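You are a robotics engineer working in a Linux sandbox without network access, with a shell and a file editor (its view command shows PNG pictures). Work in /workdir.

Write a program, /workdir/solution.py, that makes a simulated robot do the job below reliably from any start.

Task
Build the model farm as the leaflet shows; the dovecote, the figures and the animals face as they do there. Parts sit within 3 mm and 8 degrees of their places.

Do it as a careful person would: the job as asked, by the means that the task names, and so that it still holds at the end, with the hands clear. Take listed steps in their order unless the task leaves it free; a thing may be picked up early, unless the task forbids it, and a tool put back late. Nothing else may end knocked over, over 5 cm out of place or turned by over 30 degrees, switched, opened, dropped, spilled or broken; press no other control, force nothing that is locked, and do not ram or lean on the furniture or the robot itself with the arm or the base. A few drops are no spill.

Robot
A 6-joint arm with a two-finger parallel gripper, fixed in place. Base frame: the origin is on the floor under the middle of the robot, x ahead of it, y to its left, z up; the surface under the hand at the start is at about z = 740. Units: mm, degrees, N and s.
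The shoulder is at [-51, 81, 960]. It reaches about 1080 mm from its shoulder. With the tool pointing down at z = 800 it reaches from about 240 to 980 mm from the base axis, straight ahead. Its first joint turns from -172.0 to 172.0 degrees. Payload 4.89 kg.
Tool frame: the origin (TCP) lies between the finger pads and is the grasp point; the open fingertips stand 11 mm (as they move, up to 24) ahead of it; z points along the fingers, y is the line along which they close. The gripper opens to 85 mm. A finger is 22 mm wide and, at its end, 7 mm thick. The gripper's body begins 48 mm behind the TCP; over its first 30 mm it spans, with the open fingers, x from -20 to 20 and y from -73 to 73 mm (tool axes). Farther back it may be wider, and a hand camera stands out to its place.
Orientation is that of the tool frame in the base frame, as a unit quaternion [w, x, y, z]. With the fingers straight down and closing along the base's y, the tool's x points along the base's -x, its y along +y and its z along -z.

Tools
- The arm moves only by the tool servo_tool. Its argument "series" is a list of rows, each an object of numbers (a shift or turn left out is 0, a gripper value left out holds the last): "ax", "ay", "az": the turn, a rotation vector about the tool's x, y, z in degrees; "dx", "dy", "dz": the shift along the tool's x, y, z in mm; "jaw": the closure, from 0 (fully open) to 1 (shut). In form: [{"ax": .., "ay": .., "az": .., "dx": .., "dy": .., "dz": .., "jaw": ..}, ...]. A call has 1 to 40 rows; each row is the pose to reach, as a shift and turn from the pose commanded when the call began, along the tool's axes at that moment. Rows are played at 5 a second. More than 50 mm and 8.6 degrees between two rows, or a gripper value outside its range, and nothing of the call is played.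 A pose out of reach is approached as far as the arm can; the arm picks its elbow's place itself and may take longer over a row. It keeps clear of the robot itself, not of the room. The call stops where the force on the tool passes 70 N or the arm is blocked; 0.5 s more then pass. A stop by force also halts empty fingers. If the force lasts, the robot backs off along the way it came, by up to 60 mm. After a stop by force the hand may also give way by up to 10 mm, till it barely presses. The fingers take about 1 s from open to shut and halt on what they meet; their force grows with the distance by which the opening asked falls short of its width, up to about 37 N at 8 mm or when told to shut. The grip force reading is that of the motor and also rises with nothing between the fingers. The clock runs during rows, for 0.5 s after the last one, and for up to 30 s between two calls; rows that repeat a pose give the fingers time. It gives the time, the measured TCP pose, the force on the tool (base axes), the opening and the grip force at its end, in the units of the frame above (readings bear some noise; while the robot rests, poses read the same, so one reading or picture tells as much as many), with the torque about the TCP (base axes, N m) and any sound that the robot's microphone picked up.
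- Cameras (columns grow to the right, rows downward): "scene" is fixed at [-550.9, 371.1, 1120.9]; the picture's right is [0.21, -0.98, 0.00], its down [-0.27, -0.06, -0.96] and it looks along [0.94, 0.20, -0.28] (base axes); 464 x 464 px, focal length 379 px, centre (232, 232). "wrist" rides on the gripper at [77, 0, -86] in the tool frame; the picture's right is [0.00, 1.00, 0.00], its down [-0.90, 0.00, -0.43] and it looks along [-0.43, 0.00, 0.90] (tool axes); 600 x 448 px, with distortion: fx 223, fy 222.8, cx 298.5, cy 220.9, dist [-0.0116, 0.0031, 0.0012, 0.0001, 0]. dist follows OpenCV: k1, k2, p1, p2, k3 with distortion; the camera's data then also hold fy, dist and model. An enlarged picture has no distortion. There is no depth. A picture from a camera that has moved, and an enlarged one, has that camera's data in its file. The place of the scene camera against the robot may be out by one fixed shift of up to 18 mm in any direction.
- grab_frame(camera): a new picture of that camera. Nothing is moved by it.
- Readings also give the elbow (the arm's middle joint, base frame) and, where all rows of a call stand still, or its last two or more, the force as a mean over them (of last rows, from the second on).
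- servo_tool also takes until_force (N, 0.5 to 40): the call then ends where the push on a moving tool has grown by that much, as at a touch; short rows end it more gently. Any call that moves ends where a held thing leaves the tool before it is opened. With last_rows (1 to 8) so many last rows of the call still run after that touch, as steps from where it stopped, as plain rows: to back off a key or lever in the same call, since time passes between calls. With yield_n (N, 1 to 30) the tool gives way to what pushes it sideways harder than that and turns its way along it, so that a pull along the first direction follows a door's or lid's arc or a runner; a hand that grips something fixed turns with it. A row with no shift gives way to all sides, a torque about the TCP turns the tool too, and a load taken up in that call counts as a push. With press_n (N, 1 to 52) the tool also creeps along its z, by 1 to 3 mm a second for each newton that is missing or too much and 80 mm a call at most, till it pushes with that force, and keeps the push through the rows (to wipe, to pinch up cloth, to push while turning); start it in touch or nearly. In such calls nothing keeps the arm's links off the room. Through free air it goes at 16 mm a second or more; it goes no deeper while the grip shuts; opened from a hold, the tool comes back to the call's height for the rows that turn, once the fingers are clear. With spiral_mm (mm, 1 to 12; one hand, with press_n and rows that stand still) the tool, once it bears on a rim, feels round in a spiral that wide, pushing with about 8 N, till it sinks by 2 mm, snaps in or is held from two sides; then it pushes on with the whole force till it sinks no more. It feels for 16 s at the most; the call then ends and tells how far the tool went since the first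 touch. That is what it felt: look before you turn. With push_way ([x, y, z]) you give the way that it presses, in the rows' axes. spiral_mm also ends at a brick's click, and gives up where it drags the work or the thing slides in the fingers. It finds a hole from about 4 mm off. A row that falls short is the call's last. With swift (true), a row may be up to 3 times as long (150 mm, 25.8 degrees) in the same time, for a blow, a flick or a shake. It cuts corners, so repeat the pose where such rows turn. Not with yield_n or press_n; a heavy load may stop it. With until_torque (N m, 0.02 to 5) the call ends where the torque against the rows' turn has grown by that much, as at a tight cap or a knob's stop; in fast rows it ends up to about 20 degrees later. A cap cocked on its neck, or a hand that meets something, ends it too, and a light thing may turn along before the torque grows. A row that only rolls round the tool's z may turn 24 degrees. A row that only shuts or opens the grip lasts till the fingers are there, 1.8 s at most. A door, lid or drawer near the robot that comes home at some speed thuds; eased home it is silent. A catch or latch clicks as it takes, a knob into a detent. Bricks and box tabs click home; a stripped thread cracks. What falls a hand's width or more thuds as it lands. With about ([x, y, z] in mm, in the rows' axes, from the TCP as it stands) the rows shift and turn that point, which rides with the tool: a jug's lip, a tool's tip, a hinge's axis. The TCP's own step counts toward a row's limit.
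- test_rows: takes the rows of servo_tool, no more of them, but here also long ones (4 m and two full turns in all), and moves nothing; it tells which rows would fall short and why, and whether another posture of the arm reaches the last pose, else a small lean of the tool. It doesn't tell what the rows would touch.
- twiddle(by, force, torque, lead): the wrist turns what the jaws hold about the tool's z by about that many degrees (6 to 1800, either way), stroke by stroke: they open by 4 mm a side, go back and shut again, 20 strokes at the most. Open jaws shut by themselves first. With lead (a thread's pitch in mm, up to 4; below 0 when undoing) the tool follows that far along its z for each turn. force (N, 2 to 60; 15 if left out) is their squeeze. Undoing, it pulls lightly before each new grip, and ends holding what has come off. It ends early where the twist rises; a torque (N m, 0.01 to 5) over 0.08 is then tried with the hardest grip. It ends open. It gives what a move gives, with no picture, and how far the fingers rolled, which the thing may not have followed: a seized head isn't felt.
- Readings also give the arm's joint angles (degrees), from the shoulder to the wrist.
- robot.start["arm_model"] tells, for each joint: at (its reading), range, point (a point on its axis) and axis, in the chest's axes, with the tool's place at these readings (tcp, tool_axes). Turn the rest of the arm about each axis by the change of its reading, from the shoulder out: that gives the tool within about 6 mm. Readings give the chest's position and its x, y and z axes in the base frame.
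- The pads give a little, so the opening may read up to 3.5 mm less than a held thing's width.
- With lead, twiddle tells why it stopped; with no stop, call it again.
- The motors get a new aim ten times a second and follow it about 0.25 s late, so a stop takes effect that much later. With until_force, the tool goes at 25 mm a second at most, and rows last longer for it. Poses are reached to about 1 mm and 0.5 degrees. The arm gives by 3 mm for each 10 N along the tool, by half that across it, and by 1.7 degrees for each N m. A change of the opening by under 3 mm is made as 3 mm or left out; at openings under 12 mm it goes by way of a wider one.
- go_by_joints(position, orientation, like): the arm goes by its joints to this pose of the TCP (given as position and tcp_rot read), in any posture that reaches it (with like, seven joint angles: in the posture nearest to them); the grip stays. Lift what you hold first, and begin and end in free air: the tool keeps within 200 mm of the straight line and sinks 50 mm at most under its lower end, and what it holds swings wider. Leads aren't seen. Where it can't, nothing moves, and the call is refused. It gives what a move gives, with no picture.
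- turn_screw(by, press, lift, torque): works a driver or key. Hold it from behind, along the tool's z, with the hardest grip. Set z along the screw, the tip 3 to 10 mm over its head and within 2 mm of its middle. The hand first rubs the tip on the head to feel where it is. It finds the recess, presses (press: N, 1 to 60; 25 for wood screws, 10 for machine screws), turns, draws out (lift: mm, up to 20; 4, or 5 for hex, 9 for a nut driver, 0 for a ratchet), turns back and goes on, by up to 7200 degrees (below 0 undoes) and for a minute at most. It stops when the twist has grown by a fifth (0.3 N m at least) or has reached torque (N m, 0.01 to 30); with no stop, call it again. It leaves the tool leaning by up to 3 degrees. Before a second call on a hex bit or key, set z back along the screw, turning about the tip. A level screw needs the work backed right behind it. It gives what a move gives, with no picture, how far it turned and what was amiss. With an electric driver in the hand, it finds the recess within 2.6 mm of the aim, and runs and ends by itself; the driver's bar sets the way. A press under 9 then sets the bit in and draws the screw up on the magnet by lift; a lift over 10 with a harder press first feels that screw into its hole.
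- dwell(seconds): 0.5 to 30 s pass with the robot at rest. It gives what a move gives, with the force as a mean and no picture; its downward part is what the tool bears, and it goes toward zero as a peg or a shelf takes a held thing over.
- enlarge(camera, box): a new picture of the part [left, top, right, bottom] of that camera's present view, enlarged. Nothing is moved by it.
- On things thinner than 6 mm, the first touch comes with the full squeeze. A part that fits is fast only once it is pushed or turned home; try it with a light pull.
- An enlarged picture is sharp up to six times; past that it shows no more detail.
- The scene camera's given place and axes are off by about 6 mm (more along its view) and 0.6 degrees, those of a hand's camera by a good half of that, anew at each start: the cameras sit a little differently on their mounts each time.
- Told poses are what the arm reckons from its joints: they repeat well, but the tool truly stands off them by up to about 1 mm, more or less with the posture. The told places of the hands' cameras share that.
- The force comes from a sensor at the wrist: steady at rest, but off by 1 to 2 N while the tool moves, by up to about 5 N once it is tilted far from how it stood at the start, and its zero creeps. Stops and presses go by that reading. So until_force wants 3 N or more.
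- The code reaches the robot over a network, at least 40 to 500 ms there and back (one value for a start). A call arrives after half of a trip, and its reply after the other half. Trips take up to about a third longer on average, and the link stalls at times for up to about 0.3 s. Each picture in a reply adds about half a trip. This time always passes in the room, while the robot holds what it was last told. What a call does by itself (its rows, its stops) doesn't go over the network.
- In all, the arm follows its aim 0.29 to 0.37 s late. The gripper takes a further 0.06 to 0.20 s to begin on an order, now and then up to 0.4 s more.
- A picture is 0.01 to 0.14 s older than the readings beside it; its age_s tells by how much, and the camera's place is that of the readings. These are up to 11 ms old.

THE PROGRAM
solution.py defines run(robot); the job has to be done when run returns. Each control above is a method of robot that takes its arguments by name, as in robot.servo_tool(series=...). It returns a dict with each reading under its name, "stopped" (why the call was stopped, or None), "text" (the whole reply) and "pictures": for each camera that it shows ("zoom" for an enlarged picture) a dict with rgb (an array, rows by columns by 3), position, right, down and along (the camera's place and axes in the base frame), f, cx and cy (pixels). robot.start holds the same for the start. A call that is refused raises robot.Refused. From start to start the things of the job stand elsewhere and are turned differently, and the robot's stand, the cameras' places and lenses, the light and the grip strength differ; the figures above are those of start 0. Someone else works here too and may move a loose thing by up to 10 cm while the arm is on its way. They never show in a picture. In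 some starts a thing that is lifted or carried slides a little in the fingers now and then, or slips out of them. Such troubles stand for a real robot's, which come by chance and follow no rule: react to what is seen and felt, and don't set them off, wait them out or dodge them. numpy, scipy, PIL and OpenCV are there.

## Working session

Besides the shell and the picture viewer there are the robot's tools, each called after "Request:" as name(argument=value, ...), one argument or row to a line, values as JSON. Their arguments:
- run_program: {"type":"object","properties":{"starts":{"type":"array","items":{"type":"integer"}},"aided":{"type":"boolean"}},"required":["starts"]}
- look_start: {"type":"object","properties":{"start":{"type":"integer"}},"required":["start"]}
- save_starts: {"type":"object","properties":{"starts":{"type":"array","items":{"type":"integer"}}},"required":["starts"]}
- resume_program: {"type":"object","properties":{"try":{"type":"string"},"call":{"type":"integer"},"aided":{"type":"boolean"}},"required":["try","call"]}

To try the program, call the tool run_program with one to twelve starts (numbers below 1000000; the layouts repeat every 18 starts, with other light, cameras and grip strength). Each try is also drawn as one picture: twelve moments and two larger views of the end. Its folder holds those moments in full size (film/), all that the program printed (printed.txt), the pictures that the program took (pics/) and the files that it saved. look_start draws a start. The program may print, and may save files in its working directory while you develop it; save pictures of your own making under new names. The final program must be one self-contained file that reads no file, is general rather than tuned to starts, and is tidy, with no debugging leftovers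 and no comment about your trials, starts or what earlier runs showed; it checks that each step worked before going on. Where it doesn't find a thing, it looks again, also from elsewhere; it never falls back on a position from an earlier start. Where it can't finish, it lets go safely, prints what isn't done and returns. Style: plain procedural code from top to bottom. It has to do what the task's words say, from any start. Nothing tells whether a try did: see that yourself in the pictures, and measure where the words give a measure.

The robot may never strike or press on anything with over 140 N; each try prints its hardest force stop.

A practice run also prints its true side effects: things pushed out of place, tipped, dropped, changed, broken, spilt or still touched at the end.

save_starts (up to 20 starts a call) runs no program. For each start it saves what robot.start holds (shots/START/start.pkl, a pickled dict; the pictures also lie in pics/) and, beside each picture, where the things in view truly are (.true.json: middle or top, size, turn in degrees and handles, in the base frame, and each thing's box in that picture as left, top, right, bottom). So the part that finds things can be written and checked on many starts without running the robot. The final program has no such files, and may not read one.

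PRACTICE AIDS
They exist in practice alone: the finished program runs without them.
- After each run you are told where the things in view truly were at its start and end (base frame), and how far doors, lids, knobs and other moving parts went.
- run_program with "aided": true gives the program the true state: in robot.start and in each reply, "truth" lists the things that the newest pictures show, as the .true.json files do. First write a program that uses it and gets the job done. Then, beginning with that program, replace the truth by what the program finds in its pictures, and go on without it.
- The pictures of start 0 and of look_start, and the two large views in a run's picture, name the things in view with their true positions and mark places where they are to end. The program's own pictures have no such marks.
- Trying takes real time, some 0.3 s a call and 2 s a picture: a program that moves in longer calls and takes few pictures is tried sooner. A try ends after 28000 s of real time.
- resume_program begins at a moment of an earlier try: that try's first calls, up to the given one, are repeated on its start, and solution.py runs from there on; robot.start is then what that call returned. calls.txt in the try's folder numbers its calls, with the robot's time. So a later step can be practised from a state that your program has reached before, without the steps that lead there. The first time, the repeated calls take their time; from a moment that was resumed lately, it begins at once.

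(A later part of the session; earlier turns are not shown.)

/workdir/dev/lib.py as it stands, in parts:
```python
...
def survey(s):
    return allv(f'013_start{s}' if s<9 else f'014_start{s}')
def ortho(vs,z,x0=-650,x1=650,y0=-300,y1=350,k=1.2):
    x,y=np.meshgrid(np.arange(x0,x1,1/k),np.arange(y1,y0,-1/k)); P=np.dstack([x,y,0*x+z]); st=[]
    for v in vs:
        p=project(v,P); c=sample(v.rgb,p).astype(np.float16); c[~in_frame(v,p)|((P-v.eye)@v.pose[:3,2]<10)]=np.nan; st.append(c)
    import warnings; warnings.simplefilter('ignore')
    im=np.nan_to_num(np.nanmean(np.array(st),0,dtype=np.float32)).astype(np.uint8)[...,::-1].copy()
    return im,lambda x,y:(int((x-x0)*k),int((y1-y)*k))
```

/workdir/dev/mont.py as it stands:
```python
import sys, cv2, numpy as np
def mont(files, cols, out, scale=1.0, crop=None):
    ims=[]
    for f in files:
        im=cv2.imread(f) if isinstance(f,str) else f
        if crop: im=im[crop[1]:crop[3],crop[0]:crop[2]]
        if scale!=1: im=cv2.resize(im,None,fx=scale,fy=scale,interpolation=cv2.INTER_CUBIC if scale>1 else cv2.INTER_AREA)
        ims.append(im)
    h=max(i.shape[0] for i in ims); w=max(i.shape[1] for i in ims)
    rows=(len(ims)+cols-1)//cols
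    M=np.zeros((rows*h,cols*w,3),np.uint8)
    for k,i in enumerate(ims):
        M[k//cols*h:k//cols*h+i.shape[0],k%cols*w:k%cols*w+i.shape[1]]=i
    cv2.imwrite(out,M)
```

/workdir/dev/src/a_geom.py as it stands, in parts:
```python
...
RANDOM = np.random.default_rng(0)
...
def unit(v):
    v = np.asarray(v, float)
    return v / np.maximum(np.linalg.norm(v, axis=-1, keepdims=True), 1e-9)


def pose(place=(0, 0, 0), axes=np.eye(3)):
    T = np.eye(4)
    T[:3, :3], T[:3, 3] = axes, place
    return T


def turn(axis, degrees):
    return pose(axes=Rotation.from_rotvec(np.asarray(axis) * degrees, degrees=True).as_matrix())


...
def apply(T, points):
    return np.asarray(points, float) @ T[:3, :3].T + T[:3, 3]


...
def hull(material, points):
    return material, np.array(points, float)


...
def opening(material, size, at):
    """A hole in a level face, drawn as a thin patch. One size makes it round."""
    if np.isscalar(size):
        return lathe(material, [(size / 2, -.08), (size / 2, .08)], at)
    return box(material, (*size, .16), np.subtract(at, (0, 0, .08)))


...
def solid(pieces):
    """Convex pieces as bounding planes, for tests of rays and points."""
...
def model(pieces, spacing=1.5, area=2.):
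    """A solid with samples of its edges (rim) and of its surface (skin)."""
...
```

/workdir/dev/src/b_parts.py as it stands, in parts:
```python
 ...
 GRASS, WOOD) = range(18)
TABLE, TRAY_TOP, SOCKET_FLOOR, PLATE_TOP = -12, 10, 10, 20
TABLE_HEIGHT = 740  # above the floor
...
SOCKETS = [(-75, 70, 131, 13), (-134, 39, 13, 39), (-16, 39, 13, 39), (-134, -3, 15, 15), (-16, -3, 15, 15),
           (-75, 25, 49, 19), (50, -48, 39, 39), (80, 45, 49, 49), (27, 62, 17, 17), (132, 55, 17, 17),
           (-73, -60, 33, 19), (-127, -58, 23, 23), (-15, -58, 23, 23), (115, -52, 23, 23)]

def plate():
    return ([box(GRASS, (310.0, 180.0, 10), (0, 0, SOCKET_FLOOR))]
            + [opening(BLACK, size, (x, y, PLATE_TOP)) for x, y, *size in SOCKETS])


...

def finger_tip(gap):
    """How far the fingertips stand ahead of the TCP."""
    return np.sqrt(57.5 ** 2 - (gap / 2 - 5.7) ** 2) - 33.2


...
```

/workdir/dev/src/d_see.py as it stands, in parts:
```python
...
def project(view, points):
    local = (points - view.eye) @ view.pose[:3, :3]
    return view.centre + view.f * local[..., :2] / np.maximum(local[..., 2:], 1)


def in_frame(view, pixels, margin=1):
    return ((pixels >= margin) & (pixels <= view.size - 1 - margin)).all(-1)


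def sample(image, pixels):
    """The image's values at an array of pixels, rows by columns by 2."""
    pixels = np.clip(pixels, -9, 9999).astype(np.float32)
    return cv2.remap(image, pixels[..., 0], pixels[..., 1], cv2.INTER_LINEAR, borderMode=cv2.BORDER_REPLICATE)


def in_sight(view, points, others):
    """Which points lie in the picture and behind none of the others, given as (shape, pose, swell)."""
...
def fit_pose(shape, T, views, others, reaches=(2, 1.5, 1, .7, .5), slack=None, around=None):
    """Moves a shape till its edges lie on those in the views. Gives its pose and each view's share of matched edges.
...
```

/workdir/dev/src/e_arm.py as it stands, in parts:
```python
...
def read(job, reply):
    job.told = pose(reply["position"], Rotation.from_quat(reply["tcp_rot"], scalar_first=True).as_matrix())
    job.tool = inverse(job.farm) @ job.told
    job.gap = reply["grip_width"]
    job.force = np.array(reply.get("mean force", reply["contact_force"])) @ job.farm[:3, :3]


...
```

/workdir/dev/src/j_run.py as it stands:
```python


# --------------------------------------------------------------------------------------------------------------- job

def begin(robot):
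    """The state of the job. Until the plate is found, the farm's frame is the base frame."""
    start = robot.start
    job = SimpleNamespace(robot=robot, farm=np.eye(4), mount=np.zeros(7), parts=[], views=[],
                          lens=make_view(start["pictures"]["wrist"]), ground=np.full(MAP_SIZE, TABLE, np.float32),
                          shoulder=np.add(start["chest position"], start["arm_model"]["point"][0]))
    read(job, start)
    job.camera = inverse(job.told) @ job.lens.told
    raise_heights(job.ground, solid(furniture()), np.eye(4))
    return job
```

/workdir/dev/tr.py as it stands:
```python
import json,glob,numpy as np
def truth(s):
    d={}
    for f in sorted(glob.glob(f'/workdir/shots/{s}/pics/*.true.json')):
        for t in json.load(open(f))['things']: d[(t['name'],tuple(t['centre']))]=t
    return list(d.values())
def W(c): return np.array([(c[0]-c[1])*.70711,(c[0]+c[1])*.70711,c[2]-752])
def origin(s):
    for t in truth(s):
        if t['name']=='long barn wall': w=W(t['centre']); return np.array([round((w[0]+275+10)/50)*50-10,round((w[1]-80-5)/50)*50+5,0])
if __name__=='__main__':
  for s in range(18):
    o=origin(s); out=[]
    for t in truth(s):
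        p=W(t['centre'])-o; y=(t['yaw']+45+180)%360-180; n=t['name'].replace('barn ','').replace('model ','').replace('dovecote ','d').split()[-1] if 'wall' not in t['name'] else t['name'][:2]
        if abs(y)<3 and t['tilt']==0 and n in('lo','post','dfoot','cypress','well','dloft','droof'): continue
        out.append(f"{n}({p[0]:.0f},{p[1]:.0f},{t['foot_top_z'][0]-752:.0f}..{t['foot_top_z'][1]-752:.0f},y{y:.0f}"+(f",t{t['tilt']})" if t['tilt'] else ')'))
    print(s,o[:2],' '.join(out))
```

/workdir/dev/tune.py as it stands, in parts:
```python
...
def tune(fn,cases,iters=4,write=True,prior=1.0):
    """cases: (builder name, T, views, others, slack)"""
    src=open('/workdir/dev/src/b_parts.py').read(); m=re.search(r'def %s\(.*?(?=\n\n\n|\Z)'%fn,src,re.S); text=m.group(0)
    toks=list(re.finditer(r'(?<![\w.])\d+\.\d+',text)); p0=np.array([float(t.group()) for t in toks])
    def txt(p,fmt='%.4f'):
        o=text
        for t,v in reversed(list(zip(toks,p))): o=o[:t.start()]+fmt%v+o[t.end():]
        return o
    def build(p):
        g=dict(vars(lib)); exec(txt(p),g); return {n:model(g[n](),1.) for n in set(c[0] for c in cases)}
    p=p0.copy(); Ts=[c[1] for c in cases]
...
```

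View /workdir/dev/m1.png

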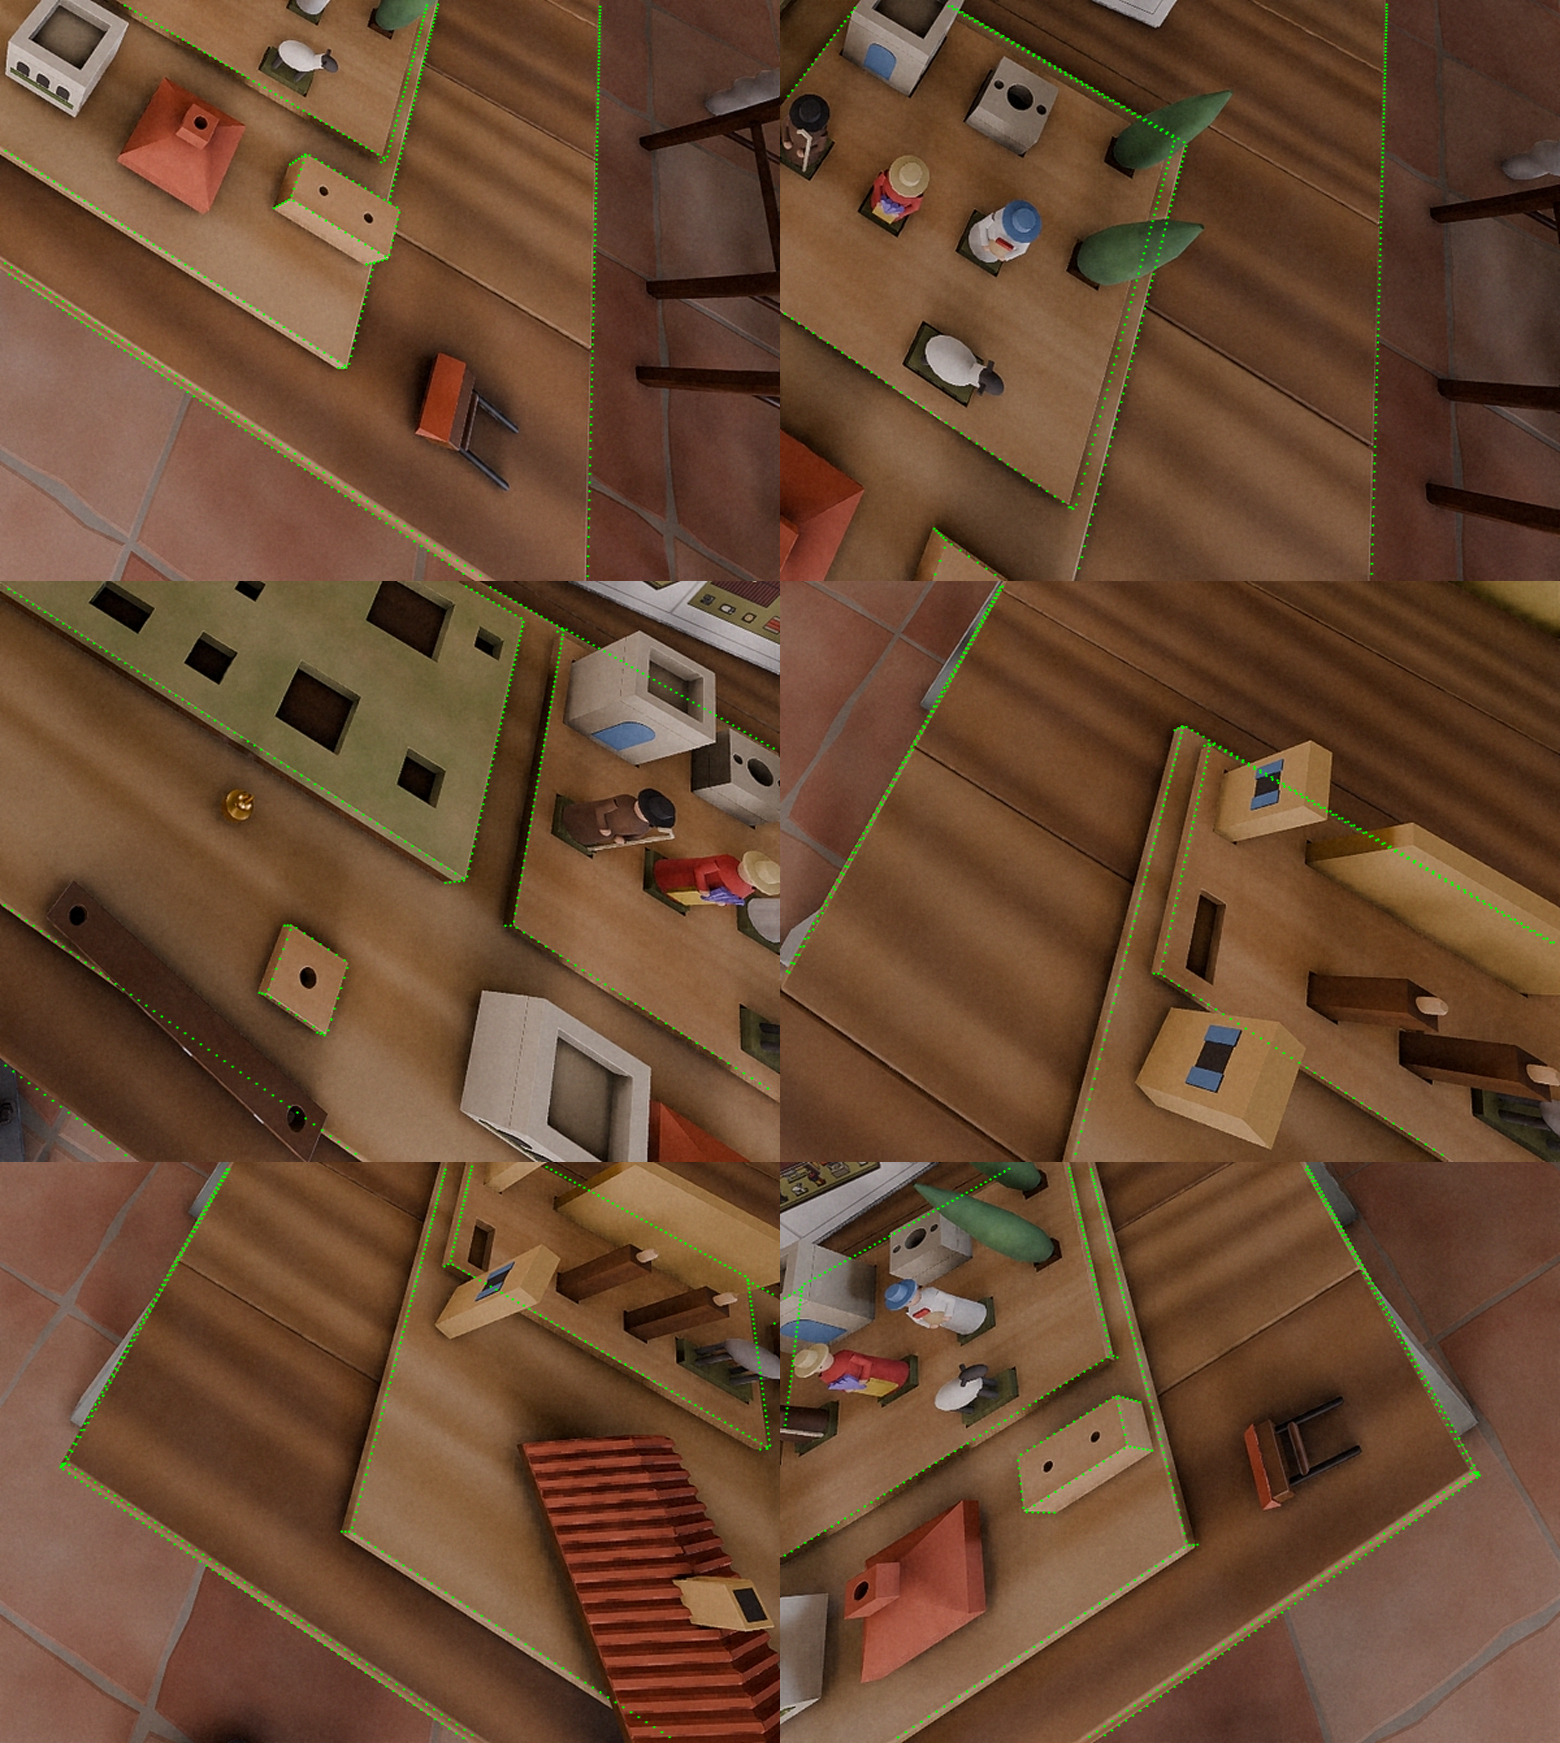

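```bash
cd /workdir/dev; python - <<'E'
import re
s=open('src/b_parts.py').read()
a=s.index('def plate():'); b=s.index('def finger_tip')
s=s[:a]+'''def slab(material, *spans):
    return hull(material, list(itertools.product(*spans)))


def plate():
    return ([slab(GRASS, (-160, 150), (-88, 88), (SOCKET_FLOOR, PLATE_TOP))]
            + [opening(BLACK, size, (x, y, PLATE_TOP)) for x, y, *size in SOCKETS])


def furniture():
    """The table, the work board, the plate, the two trays and the two holders."""
    return [slab(WOOD, (-570, 560), (-254, 550), (-40, TABLE)), slab(WOOD, (-425, 415), (-209, 119), (TABLE, 0)),
            slab(WOOD, (-160, 150), (-88, 88), (0, PLATE_TOP)), slab(WOOD, (-410, -185), (-25, 112), (0, TRAY_TOP)),
            slab(WOOD, (185, 403), (-90, 112), (0, TRAY_TOP)), slab(WOOD, (350, 410), (-155, -125), (0, 24)),
            slab(WOOD, (80, 110), (-180, -150), (0, 12))]


def leaflet():
    """The room that the leaflet on its stand may take."""
    return [hull(WHITE, [(x, y, z) for x in (-220, 440) for y, z in ((135, TABLE), (275, 280), (520, TABLE))])]


'''+s[b:]
s=s.replace("TABLE, TRAY_TOP, SOCKET_FLOOR, PLATE_TOP = -12, 10, 10, 20","TABLE, TRAY_TOP, SOCKET_FLOOR, PLATE_TOP = -12, 9, 10, 20")
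open('src/b_parts.py','w').write(s)
s=open('src/j_run.py').read().replace("solid(furniture())","solid(furniture() + leaflet())"); open('src/j_run.py','w').write(s)
E
cat > t2.py <<'E'
from lib import *
out=[]
for s in range(18):
    vs=survey(s)
    im,f=ortho(vs[6:31],-12,-350,550,100,330,.55)
    for x in (-220,440): cv2.line(im,f(x,100),f(x,330),(0,255,255),1)
    cv2.line(im,f(-350,135),f(550,135),(0,255,255),1); cv2.putText(im,str(s),(3,14),0,.5,(255,255,255))
    out.append(im)
mont(out,3,'m1.png')
E
python t2.py; python - <<'E'
import json,glob
print(json.dumps(json.load(open(sorted(glob.glob('/workdir/shots/3/pics/*.true.json'))[0]))['things'][:3]))
E
```

```text
[{"name": "long barn wall", "centre": [318.0, 721.0, 789.0], "size": [130.0, 12.0, 75.0], "yaw": -45.0, "tilt": 0, "foot_top_z": [752.0, 827.0], "box": [78, 238, 148, 319]}, {"name": "short barn wall", "centre": [237.0, 803.0, 789.0], "size": [12.0, 38.0, 75.0], "yaw": -45.0, "tilt": 0, "foot_top_z": [752.0, 827.0], "box": [40, 288, 75, 343]}, {"name": "short barn wall", "centre": [141.0, 742.0, 789.0], "size": [12.0, 38.0, 75.0], "yaw": 25.0, "tilt": 0, "foot_top_z": [752.0, 827.0], "box": [88, 322, 127, 388]}]
```

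View /workdir/dev/m1.png

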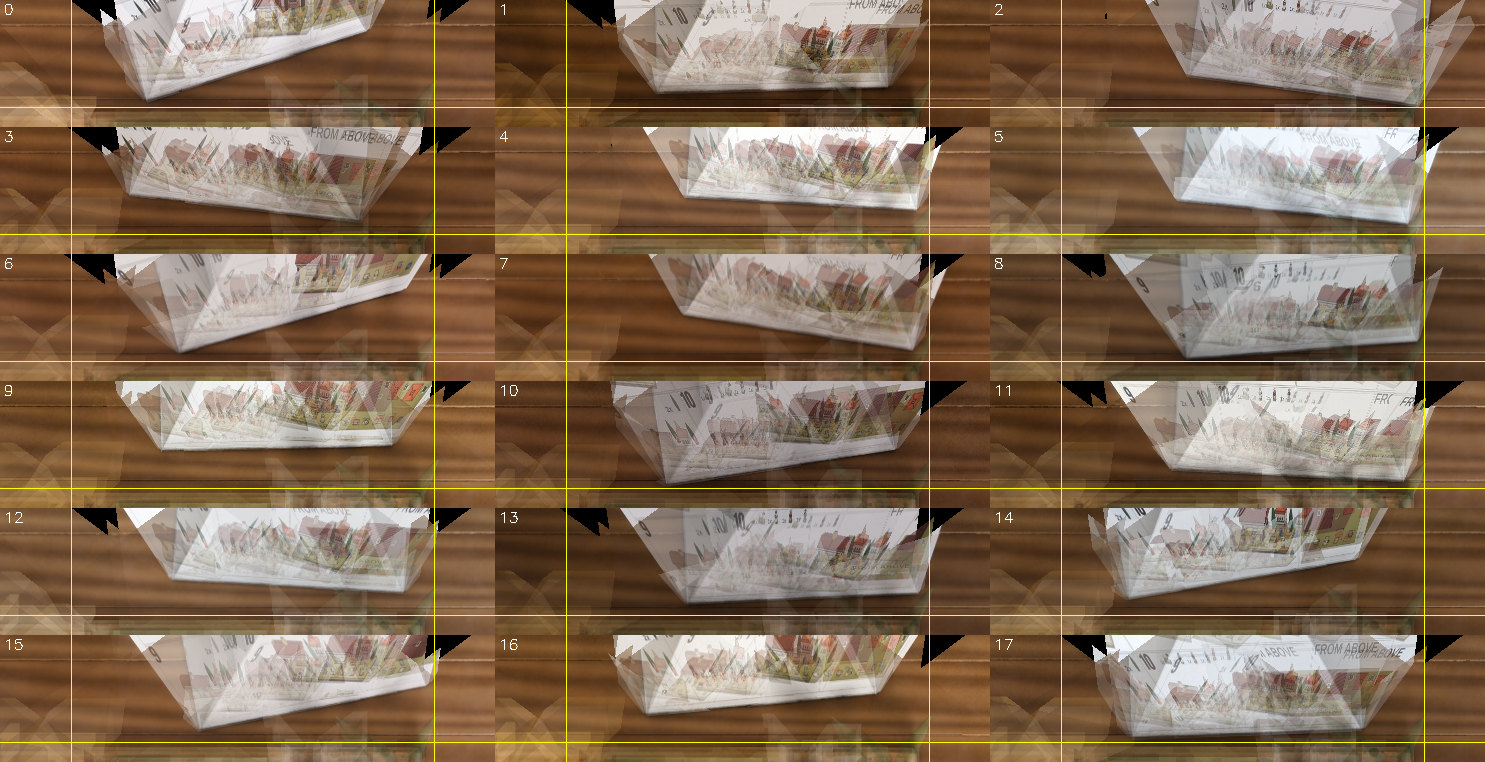

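```bash
cd /workdir/dev; sed -i 's/for x in (-220, 440) for y, z/for x in (-135, 440) for y, z/' src/b_parts.py; cat > col.py <<'E'
from lib import *
import tr
B={'long barn wall':long_wall,'short barn wall':short_wall,'barn post':post,'barn beam':beam,'barn roof':barn_roof,'dovecote foot':dovecote_foot,'dovecote loft':dovecote_loft,'dovecote roof':dovecote_roof,'brass finial':finial,'model well':well,'model cypress':cypress,'clay donkey':donkey}
M={f.__name__:model(f()) for f in list(B.values())+[shepherd,flower_seller,hen_keeper,sheep,canopy]}
FUR=solid(furniture()); PL=model(plate(),3,20)
data={}
for s in range(18):
    vs=survey(s)[:30]; o=tr.origin(s); items=[]
    for t in tr.truth(s):
        if t['name'] in B and t['tilt']<2:
            p=tr.W(t['centre'])-o; sh=M[B[t['name']].__name__]; T=pose((p[0],p[1],t['foot_top_z'][0]-752))@turn(Z,t['yaw']+45)@pose((-sh.middle[0],-sh.middle[1],0))
            items.append([B[t['name']].__name__,T])
    for n,p in dict(shepherd=(210,-20),flower_seller=(265,-20),hen_keeper=(320,-10),sheep=(325,-70)).items(): items.append([n,pose((*p,0))])
    out=[]
    for k,(n,T) in enumerate(items):
        oth=[(FUR,np.eye(4),-.1)]+[(M[m],U,1) for j,(m,U) in enumerate(items) if j!=k]
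        near=[v for v in vs if in_frame(v,project(v,apply(T,M[n].middle)),20)]
        T2,sh=fit_pose(M[n],T,near,oth,(2,1.2,.8),(3,3,.3,.3,.3,3)); items[k][1]=T2
        out.append(f"{n[:9]} {np.nanmean(sh):.2f} {np.linalg.norm(T2[:3,3]-T[:3,3]):.1f}")
        if np.nanmean(sh)<.4: continue
        sk=M[n].skin
        for v in near:
            P=apply(T2,sk.at[:1500]); N=sk.normal[:1500]@T2[:3,:3].T; c=(unit(v.eye-P)*N).sum(1); i=np.flatnonzero(c>.25)
            i=i[in_sight(v,P[i],[(M[n],T2,-.15)]+oth)]
            if len(i): data.setdefault((s,vs.index(v) if 0 else v.told.tobytes()),[]).append((n,sk.material[i],sample(v.rgb,project(v,P[i])[None])[0],c[i],N[i]))
    for v in vs:
        sk=PL.skin; i=np.flatnonzero((sk.material==GRASS)&(sk.normal[:,2]>.9)); i=i[in_frame(v,project(v,sk.at[i]),3)]
        if len(i)>50: data.setdefault((s,v.told.tobytes()),[]).append(('plate',sk.material[i],sample(v.rgb,project(v,sk.at[i])[None])[0],np.ones(len(i)),sk.normal[i]))
    print(s,'; '.join(out),flush=True)
pickle.dump(data,open('col.pkl','wb'))
E
time python col.py | cut -c1-420 | head -8
```

```text
0 long_wall 0.96 0.1; post 0.91 0.2; post 0.82 0.7; donkey 0.74 0.3; barn_roof 0.68 0.6; dovecote_ 0.75 0.4; dovecote_ 0.82 0.2; dovecote_ 0.77 0.7; finial 0.65 0.3; cypress 0.79 0.3; cypress 0.81 0.8; well 0.70 0.7; shepherd 0.64 0.2; flower_se 0.66 0.2; hen_keepe 0.64 0.5; sheep 0.77 0.3
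1 long_wall 0.94 0.9; short_wal 0.98 0.4; short_wal 0.93 0.5; post 0.93 0.4; post 0.92 0.3; donkey 0.81 0.3; beam 0.83 0.4; barn_roof 0.74 0.4; dovecote_ 0.72 0.4; dovecote_ 0.86 0.3; dovecote_ 0.78 0.3; finial 0.79 0.4; cypress 0.75 0.4; cypress 0.79 0.3; well 0.86 0.5; shepherd 0.31 0.2; flower_se 0.71 0.3; hen_keepe 0.68 0.4; sheep 0.80 0.2
2 long_wall 0.97 0.8; short_wal 0.86 0.4; short_wal 0.90 0.6; post 0.80 1.0; post 0.91 0.3; donkey 0.77 0.7; barn_roof 0.70 0.3; dovecote_ 0.75 0.8; dovecote_ 0.86 0.5; dovecote_ 0.79 0.3; finial 0.65 0.2; cypress 0.73 0.4; cypress 0.79 0.4; well 0.86 0.2; shepherd 0.71 0.2; flower_se 0.67 0.3; hen_keepe 0.69 0.2; sheep 0.84 1.5
3 long_wall 0.90 0.5; short_wal 0.83 0.5; short_wal 0.90 0.6; post 0.91 0.4; post 0.84 0.5; donkey 0.84 0.8; barn_roof 0.65 0.3; dovecote_ 0.73 0.8; dovecote_ 0.82 0.8; dovecote_ 0.80 0.3; finial 0.73 0.3; cypress 0.75 0.6; cypress 0.77 0.3; well 0.82 0.5; shepherd 0.65 0.3; flower_se 0.68 0.2; hen_keepe 0.66 0.2; sheep 0.79 0.3
4 long_wall 0.98 0.7; post 0.94 0.8; post 0.91 0.3; donkey 0.79 0.7; beam 0.92 0.4; barn_roof 0.66 0.5; dovecote_ 0.81 0.2; dovecote_ 0.81 0.3; dovecote_ 0.83 0.8; finial 0.70 0.5; cypress 0.72 0.2; cypress 0.79 0.7; well 0.83 0.7; shepherd 0.71 0.5; flower_se 0.69 0.5; hen_keepe 0.67 0.3; sheep 0.79 0.5
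5 long_wall 0.96 0.7; short_wal 0.89 0.4; short_wal 0.85 0.2; post 0.80 0.6; post 0.91 0.5; donkey 0.75 0.3; beam 0.71 0.6; barn_roof 0.67 0.5; dovecote_ 0.67 0.4; dovecote_ 0.75 0.4; dovecote_ 0.70 0.8; finial 0.55 0.7; cypress 0.56 0.3; cypress 0.69 1.3; well 0.70 0.9; shepherd 0.65 0.6; flower_se 0.60 0.4; hen_keepe 0.54 0.4; sheep 0.68 0.5
6 long_wall 0.71 0.6; short_wal 0.75 0.7; short_wal 0.81 0.8; post 0.87 0.3; post 0.73 0.4; donkey 0.68 0.3; beam 0.53 1.1; barn_roof 0.65 0.6; dovecote_ 0.56 1.1; dovecote_ 0.65 1.0; dovecote_ 0.54 0.4; finial 0.50 0.5; cypress 0.66 0.8; cypress 0.59 0.4; well 0.62 0.5; shepherd 0.60 0.7; flower_se 0.54 0.5; hen_keepe 0.53 0.5; sheep 0.63 0.8
7 long_wall 0.95 0.6; short_wal 0.83 0.6; post 0.88 0.4; post 0.82 0.6; donkey 0.68 0.5; beam 0.71 1.0; barn_roof 0.49 0.4; dovecote_ 0.58 0.4; dovecote_ 0.60 0.6; dovecote_ 0.49 0.9; finial 0.57 1.1; cypress 0.52 0.7; cypress 0.57 1.6; well 0.62 0.9; shepherd 0.52 0.6; flower_se 0.50 0.4; hen_keepe 0.49 1.0; sheep 0.25 0.5
real	0m29.389s
user	0m42.256s
sys	0m0.237s
```

```bash
cd /workdir/dev; python col.py > col.out; cat > t2.py <<'E'
from lib import *
data=pickle.load(open('col.pkl','rb'))
names='OCHRE WALNUT TILE STONE RECESS BRASS LEAF MOSS GREY WHITE BLACK BLUE RED CLOAK STRAW LILAC GRASS'.split()
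ref={}
for (s,k),L in data.items():
    for n,m,c,cs,N in L:
        if n=='plate': ref.setdefault(s,[]).append(np.median(c,0))
for s in ref: print(s,np.median(ref[s],0),np.round(np.std(np.log(ref[s]),0),2),np.array(ref[s])[:,1].astype(int))
def feat(c,s):
    l=np.log(c+8.)-np.log(np.median(ref[s][:6],0)+8); return np.c_[l.mean(1),l[:,0]-l[:,1],l[:,2]-l[:,1]]
F={}
for (s,k),L in data.items():
    for n,m,c,cs,N in L:
        f=feat(c,s)
        for mm in set(m): F.setdefault((names[mm],n),[]).append(f[m==mm])
for k in sorted(F):
    f=np.vstack(F[k]); q=np.percentile(f,(16,50,84),axis=0); print(k,len(f),q[1],(q[2]-q[0])/2)
E
python t2.py
```

```text
0 [142.  126.   80.5] [0.2  0.18 0.1 ] [131 133 144 128 118 123 125 128 128 133  58 114 123 123 128 124 129 115 127 117]
1 [119.5  101.    56.25] [0.29 0.26 0.13] [106  88 101  93 101 107  99  96  97 104  32 109 102 101 106 111 107 101 103 100]
2 [128. 114.  77.] [0.11 0.14 0.1 ] [106 109 117 113 108 117 114  63 125 116 118 118 116 106 106 121 110 117 106]
3 [128. 109.  64.] [0.22 0.22 0.16] [117  96 109 113 108 107 116  97  42 109 113 121 114 113 106 119 108 108 100]
4 [144.5 134.   89.5] [0.2  0.18 0.13] [140 134 124 115 134 130 135  64 132 142 165 138 139 141 138 132 132 129]
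5 [152.5 154.  118. ] [0.18 0.17 0.14] [150 155 145 156 151 149 154 154 145 154  74 151 163 147 171 163 154 154]
6 [146. 129.  87.] [0.25 0.24 0.15] [116  99 124 122 129 135 121 128 133 133 138  47 140 132 128 137 129 134 128]
7 [127. 107.  62.] [0.18 0.17 0.11] [104 109 102 100 109 105 101  52 114  96 116 105 111 111 112 111 115  94]
8 [110. 104.  69.] [0.24 0.21 0.09] [107 103 107 103 111 102 102 105 105 105 104  40 105  98 101 104 102 114 110 100]
9 [151.5 138.5  85. ] [0.17 0.19 0.11] [137 126 121 139 130 126 138 143 142 148 139  63 149 140 135 151 133 148]
10 [109.  94.  58.] [0.08 0.14 0.14] [ 87  94  92  93  90  86  52 100  99  95  95  95 106  97  94  88  94  92]
11 [139. 129.  85.] [0.2  0.17 0.14] [115  90 125 116 124 133 127  71 129 130 148 138 144 134 138 115 135 125 138]
12 [146.  141.5 103. ] [0.22 0.2  0.13] [140 139 141 143 142 151 127 143 126 151 140  58 135 147 162 142 145 139 158 141]
13 [108.  98.  61.] [0.22 0.19 0.1 ] [ 90  83  93  91 100  99  96  97 103 108 101  44  98 101 104 104 112  97  97]
14 [126. 118.  77.] [0.21 0.19 0.09] [126 113 116 128 118 124 125 113 116 125  52 119 126 117 121 114 118 130 118]
15 [151.  137.5  95. ] [0.23 0.21 0.15] [135 136 113 149 144 121 135  59 132 139 145 148 147 142 132 147 128 147]
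16 [142.5 127.   73. ] [0.13 0.19 0.16] [127 126 127 120 138 124 123  59 127 135 142 124 141 124 135 129 119 135]
17 [126. 116.  73.] [0.23 0.21 0.14] [116  96 110 114 101 124  49 139 116 122 124 125 115 115 119 134 119 122 111]
('BLACK', 'barn_roof') 548 [-0.87  0.08  0.3 ] [0.16 0.07 0.19]
('BLACK', 'beam') 889 [-1.79  0.32  0.22] [0.79 0.2  0.2 ]
('BLACK', 'donkey') 9279 [-0.45 -0.    0.36] [0.44 0.07 0.11]
('BLACK', 'dovecote_loft') 1726 [-0.12 -0.    0.35] [0.3  0.03 0.05]
('BLACK', 'dovecote_roof') 570 [-1.29  0.68  0.15] [0.94 0.35 0.16]
('BLACK', 'sheep') 10942 [-0.47  0.02  0.3 ] [0.58 0.09 0.14]
('BLACK', 'shepherd') 8998 [-0.92  0.01  0.37] [0.48 0.12 0.14]
('BLACK', 'short_wall') 3655 [-0.79  0.06  0.35] [0.51 0.15 0.22]
('BLACK', 'well') 5190 [-0.92  0.06  0.22] [1.03 0.06 0.09]
('BLUE', 'dovecote_foot') 4872 [ 0.24 -0.27  0.6 ] [0.17 0.1  0.11]
('BLUE', 'hen_keeper') 11100 [ 0.04 -0.33  0.66] [0.22 0.2  0.17]
('BLUE', 'short_wall') 3967 [-0.08 -0.24  0.6 ] [0.38 0.16 0.15]
('BRASS', 'finial') 24817 [-0.67  0.32 -0.76] [0.56 0.16 0.78]
('CLOAK', 'shepherd') 24837 [-0.6   0.26  0.13] [0.47 0.08 0.1 ]
('GRASS', 'plate') 475411 [0.02 0.   0.01] [0.11 0.02 0.05]
('GREY', 'donkey') 16575 [ 0.05 -0.    0.38] [0.33 0.07 0.09]
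('LEAF', 'cypress') 72124 [-0.25 -0.33  0.09] [0.47 0.18 0.1 ]
('LEAF', 'dovecote_loft') 1344 [ 0.1  -0.11  0.12] [0.15 0.02 0.08]
('LILAC', 'flower_seller') 3528 [0.37 0.01 0.68] [0.22 0.07 0.19]
('MOSS', 'donkey') 18266 [-0.63 -0.   -0.06] [0.36 0.04 0.12]
('MOSS', 'flower_seller') 6661 [-0.76  0.11 -0.07] [0.47 0.11 0.15]
('MOSS', 'hen_keeper') 8154 [-0.57 -0.01  0.07] [0.44 0.08 0.14]
('MOSS', 'sheep') 18856 [-0.47 -0.02  0.03] [0.35 0.06 0.11]
('MOSS', 'shepherd') 4689 [-0.89  0.07 -0.03] [0.47 0.1  0.13]
('OCHRE', 'barn_roof') 2200 [0.17 0.15 0.04] [0.42 0.12 0.25]
('OCHRE', 'flower_seller') 3098 [ 0.31  0.09 -0.03] [0.31 0.12 0.2 ]
('OCHRE', 'long_wall') 71408 [ 0.15  0.15 -0.05] [0.35 0.07 0.24]
('OCHRE', 'short_wall') 52918 [ 0.12  0.16 -0.05] [0.39 0.1  0.29]
('RECESS', 'dovecote_foot') 11217 [-0.33  0.09  0.18] [0.44 0.07 0.11]
('RECESS', 'dovecote_loft') 12465 [-0.09  0.05  0.23] [0.4  0.04 0.09]
('RED', 'flower_seller') 24923 [-0.57  0.92  0.17] [0.56 0.45 0.18]
('RED', 'hen_keeper') 1238 [0.15 0.4  0.34] [0.32 0.24 0.07]
('STONE', 'dovecote_foot') 54883 [0.28 0.   0.29] [0.29 0.07 0.09]
('STONE', 'dovecote_loft') 41467 [ 0.39 -0.02  0.33] [0.29 0.08 0.11]
('STONE', 'well') 62500 [0.2  0.01 0.28] [0.26 0.06 0.09]
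('STRAW', 'flower_seller') 13800 [0.27 0.07 0.13] [0.26 0.07 0.12]
('STRAW', 'hen_keeper') 2954 [0.45 0.03 0.28] [0.14 0.05 0.08]
('STRAW', 'post') 6269 [0.17 0.14 0.14] [0.32 0.09 0.15]
('STRAW', 'shepherd') 2982 [0.26 0.06 0.25] [0.38 0.1  0.1 ]
('TILE', 'barn_roof') 44830 [-0.55  0.67  0.03] [0.6  0.18 0.18]
('TILE', 'dovecote_roof') 64345 [-0.18  0.54  0.1 ] [0.53 0.26 0.24]
('WALNUT', 'barn_roof') 2570 [-0.67  0.49 -0.04] [0.6  0.17 0.19]
('WALNUT', 'beam') 45555 [-0.7   0.32  0.06] [0.51 0.12 0.21]
('WALNUT', 'cypress') 4145 [-1.32  0.24 -0.02] [0.67 0.18 0.15]
('WALNUT', 'post') 121015 [-0.9   0.4  -0.18] [0.49 0.08 0.18]
('WHITE', 'hen_keeper') 29023 [ 0.35 -0.04  0.38] [0.28 0.08 0.11]
('WHITE', 'sheep') 19781 [ 0.43 -0.03  0.35] [0.32 0.08 0.1 ]
```

```bash
cd /workdir/dev; cat >> t2.py <<'E'
G={}
for (m,n),L in F.items(): G.setdefault(m,[]).append(np.vstack(L))
bg=[]
for s in range(18):
    for v in survey(s)[6:30:1]:
        P=np.c_[RANDOM.uniform(-540,540,3000),RANDOM.uniform(-245,110,3000),np.zeros(3000)]; P=P[((abs(P[:,0])>430)|(P[:,1]<-215)|((P[:,0]>-150)&(P[:,0]<70)&(P[:,1]<-110)))&in_frame(v,project(v,P))]
        if len(P): bg.append(feat(sample(v.rgb,project(v,P)[None])[0],s))
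bg=np.vstack(bg)
R=[(-2.4,1),(-.8,1.8),(-1.9,1.1)]
def h(f,a,b):
    H=np.histogram2d(f[:,b],f[:,a],170,[R[b],R[a]])[0][::-1]; return (np.log1p(H/H.max()*300)/np.log(301)*255).astype(np.uint8)
ims=[]
for m,L in G.items():
    f=np.vstack(L); im=np.hstack([np.dstack([h(bg,a,b),h(f,a,b),h(f,a,b)]) for a,b in ((0,1),(0,2),(1,2))]).copy(); im[:,::170]=90; im[0]=90; cv2.putText(im,m,(3,14),0,.5,(255,255,255)); ims.append(im)
mont(ims,3,'m1.png')
E
python t2.py > /dev/null
```

```text
(no output)
```

View /workdir/dev/m1.png

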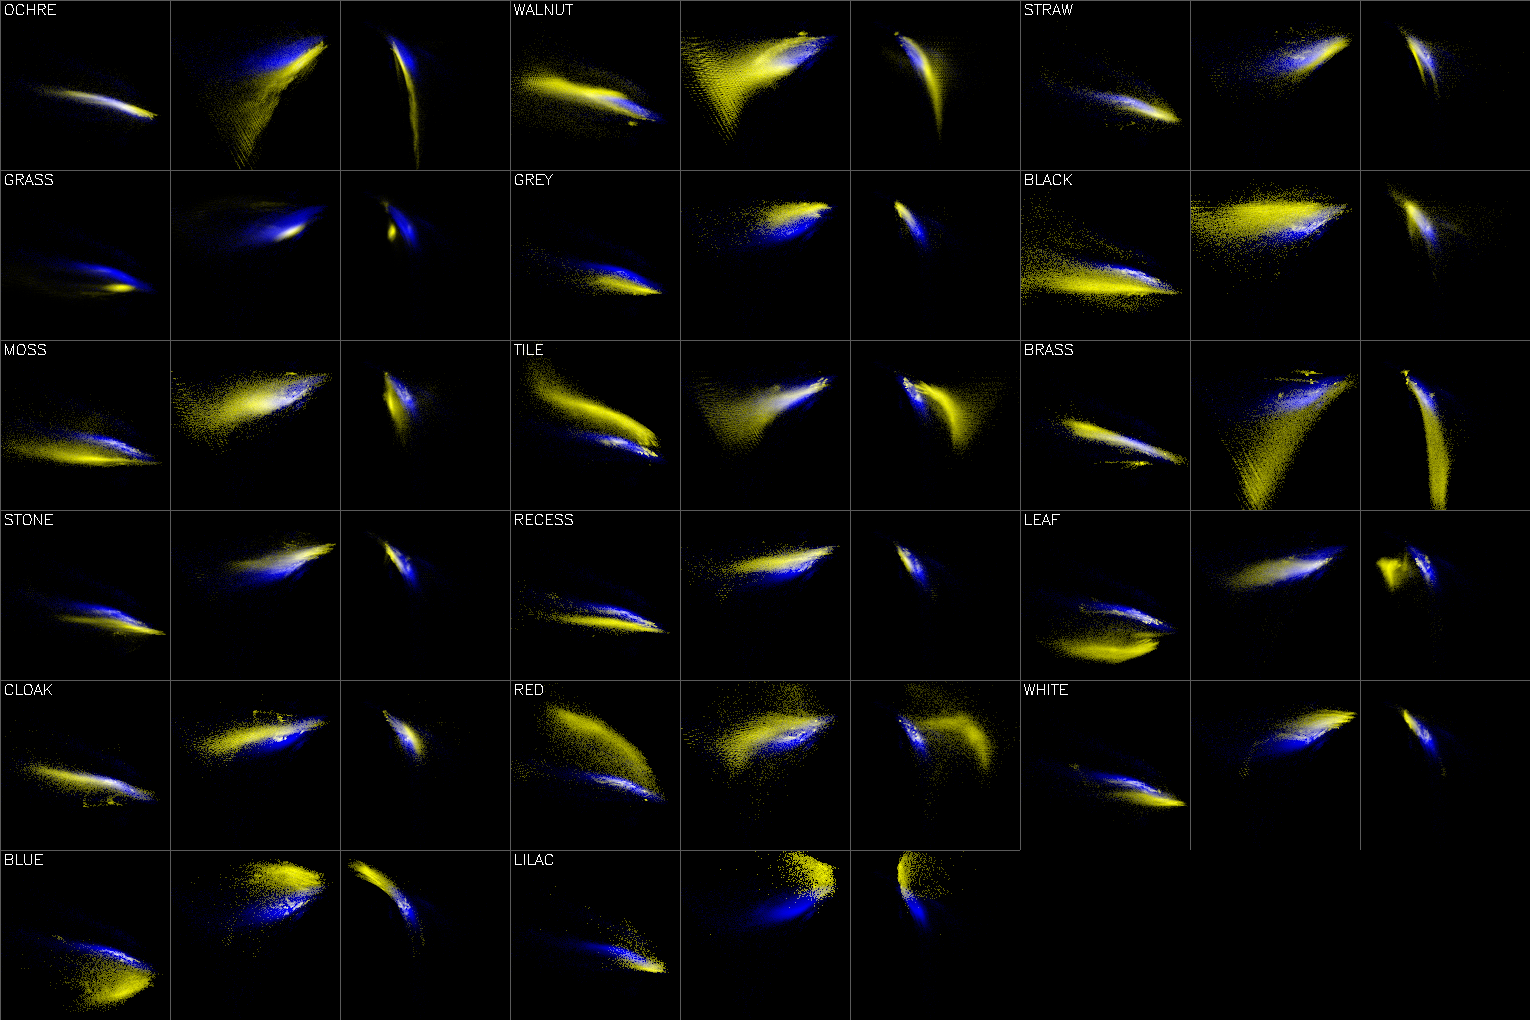

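```bash
cd /workdir/dev; cat > colfit.py <<'E'
from lib import *
data=pickle.load(open('col.pkl','rb'))
names='OCHRE WALNUT TILE STONE RECESS BRASS LEAF MOSS GREY WHITE BLACK BLUE RED CLOAK STRAW LILAC GRASS'.split()
ref={}
for (s,k),L in data.items():
    for n,m,c,cs,N in L:
        if n=='plate': ref.setdefault(s,[]).append(np.median(c,0))
ref={s:np.median(r[:6],0) for s,r in ref.items()}
def feat(c,s,mode):
    if mode==0: l=np.log(c+8.)-np.log(ref[s]+8)
    elif mode==1: l=c/ref[s]*np.array([1.1,1,.62])
    elif mode==2: l=(c+30.)/(ref[s]+30)*np.array([1.08,1,.7])
    elif mode==3: l=np.log(c+40.)-np.log(ref[s]+40)
    elif mode==4: l=c+(np.array([132,120,78])-ref[s])*np.clip(c/ref[s],0,1); l=l/100
    elif mode==5: l=c*(np.array([132,120,78])/ref[s])**.7/100
    return np.stack([l.mean(-1),l[...,0]-l[...,1],l[...,2]-l[...,1]],-1)
BG={}
for s in range(18):
    bg=[]
    for v in survey(s)[6:30:1]:
        P=np.c_[RANDOM.uniform(-540,540,3000),RANDOM.uniform(-245,110,3000),np.zeros(3000)]; P=P[((abs(P[:,0])>430)|(P[:,1]<-215)|((P[:,0]>-150)&(P[:,0]<70)&(P[:,1]<-110)))&in_frame(v,project(v,P))]
        if len(P): bg.append(sample(v.rgb,project(v,P)[None])[0])
    BG[s]=np.vstack(bg)
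def fit(f,deg):
    f=f[RANDOM.permutation(len(f))[:20000]]
    q=np.percentile(f[:,0],(10,50,90)); m,sd=(q[0]+q[2])/2,(q[2]-q[0])/2.3; A=np.vander(f[:,0]-m,deg+1); w=np.ones(len(f)); 
    for it in range(12):
        co=np.linalg.lstsq(A*w[:,None],f[:,1:]*w[:,None],rcond=None)[0]; r=f[:,1:]-A@co; sds=np.percentile(abs(r),68,axis=0); w=1/np.sqrt(1+((r/sds)**2).sum(1)/4)
    return m,sd,co,sds
def ll(f,p):
    m,sd,co,sds=p; r=(f[:,1:]-np.vander(f[:,0]-m,len(co))@co)/sds; d=((f[:,0]-m)/sd)**2+(r**2).sum(1)
    return -4.5*np.log1p(d/6)-np.log(sd*sds.prod())
if __name__=='__main__':
  for mode in range(6):
    F={}
    for (s,k),L in data.items():
        for n,m,c,cs,N in L:
            f=feat(c,s,mode)
            for mm in set(m): F.setdefault(mm,[]).append(f[m==mm])
    bg=np.vstack([feat(BG[s],s,mode) for s in BG])
    for deg in (1,2):
        pb=fit(bg,2); out=[]
        for mm in sorted(F):
            f=np.vstack(F[mm])[::5]; p=fit(f,deg); a=ll(f,p)-ll(f,pb); b=ll(bg[::20],p)-ll(bg[::20],pb); out.append((a>np.percentile(b,95)).mean())
        print(mode,deg,np.round(out,2),np.mean(out).round(3))
  print(names)
E
python colfit.py
```

```text
0 1 [0.96 0.66 0.91 0.88 0.86 0.8  0.85 0.9  0.98 0.81 0.88 0.92 0.85 0.65 0.57 0.96 0.97] 0.848
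0 2 [0.95 0.63 0.93 0.89 0.86 0.8  0.86 0.89 0.98 0.81 0.88 0.91 0.86 0.65 0.59 0.97 0.97] 0.849
1 1 [0.94 0.74 0.9  0.83 0.84 0.8  0.85 0.9  0.97 0.82 0.87 0.91 0.84 0.63 0.55 0.95 0.97] 0.843
1 2 [0.96 0.7  0.92 0.85 0.86 0.83 0.86 0.89 0.97 0.82 0.88 0.91 0.85 0.63 0.6  0.95 0.98] 0.85
2 1 [0.94 0.76 0.9  0.83 0.84 0.79 0.85 0.9  0.97 0.82 0.87 0.91 0.85 0.61 0.54 0.96 0.98] 0.843
2 2 [0.95 0.72 0.92 0.86 0.86 0.83 0.86 0.89 0.97 0.82 0.88 0.92 0.85 0.61 0.6  0.96 0.98] 0.852
3 1 [0.95 0.69 0.91 0.87 0.84 0.81 0.86 0.9  0.98 0.82 0.88 0.92 0.85 0.62 0.57 0.97 0.97] 0.846
3 2 [0.95 0.63 0.93 0.88 0.86 0.81 0.86 0.89 0.98 0.82 0.88 0.92 0.86 0.63 0.61 0.97 0.98] 0.849
4 1 [0.93 0.74 0.9  0.84 0.84 0.8  0.85 0.9  0.97 0.84 0.88 0.92 0.85 0.62 0.56 0.98 0.98] 0.847
4 2 [0.95 0.71 0.91 0.87 0.86 0.82 0.86 0.89 0.98 0.84 0.88 0.92 0.85 0.63 0.61 0.98 0.98] 0.854
5 1 [0.93 0.73 0.9  0.84 0.83 0.8  0.86 0.9  0.96 0.83 0.87 0.91 0.84 0.57 0.53 0.96 0.97] 0.838
5 2 [0.94 0.68 0.91 0.86 0.86 0.82 0.86 0.89 0.97 0.83 0.88 0.91 0.85 0.57 0.59 0.96 0.98] 0.846
['OCHRE', 'WALNUT', 'TILE', 'STONE', 'RECESS', 'BRASS', 'LEAF', 'MOSS', 'GREY', 'WHITE', 'BLACK', 'BLUE', 'RED', 'CLOAK', 'STRAW', 'LILAC', 'GRASS']
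```

```bash
cd /workdir/dev; cat > t2.py <<'E'
from colfit import *
F={}
for (s,k),L in data.items():
    for n,m,c,cs,N in L:
        f=feat(c,s,3)
        for mm in set(m): F.setdefault(mm,[]).append(f[m==mm])
F[17]=[feat(BG[s],s,3) for s in BG]
for mm in sorted(F):
    m,sd,co,sds=fit(np.vstack(F[mm]),1)
    f=lambda x,d=2:('%.*f'%(d,x)).replace('0.','.')
    print(f"    {(names+['WOOD'])[mm]}: ({f(m)}, {f(sd)}, {f(co[1,0])}, {f(co[0,0])}, {f(sds[0],3)}, {f(co[1,1])}, {f(co[0,1])}, {f(sds[1],3)}),")
E
python t2.py
```

```text
    OCHRE: (-.01, .31, .15, -.21, .023, -.11, .56, .057),
    WALNUT: (-.58, .30, .23, .00, .051, .03, -.01, .091),
    TILE: (-.23, .40, .43, -.24, .070, .08, .18, .059),
    STONE: (.13, .27, .02, -.14, .026, .21, .18, .039),
    RECESS: (-.15, .35, .04, -.05, .030, .18, .10, .043),
    BRASS: (-.27, .34, .20, -.25, .041, -.23, .60, .199),
    LEAF: (-.25, .34, -.23, .02, .072, .07, .05, .046),
    MOSS: (-.41, .32, -.01, -.02, .038, .05, .01, .071),
    GREY: (-.02, .27, .01, -.14, .028, .28, .15, .044),
    WHITE: (.24, .27, -.01, -.19, .041, .26, .20, .054),
    BLACK: (-.45, .41, .00, -.00, .052, .26, .01, .079),
    BLUE: (.02, .24, -.24, .09, .087, .49, -.08, .082),
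    RED: (-.30, .37, .56, -.41, .157, .20, .11, .080),
    CLOAK: (-.42, .32, .17, -.04, .032, .14, .04, .046),
    STRAW: (.13, .25, .09, -.23, .037, .10, .27, .071),
    LILAC: (.22, .20, .02, -.19, .042, .56, -.34, .122),
    GRASS: (-.01, .11, .00, .00, .018, .00, .13, .026),
    WOOD: (-.09, .21, .17, -.21, .030, .06, .19, .060),
```

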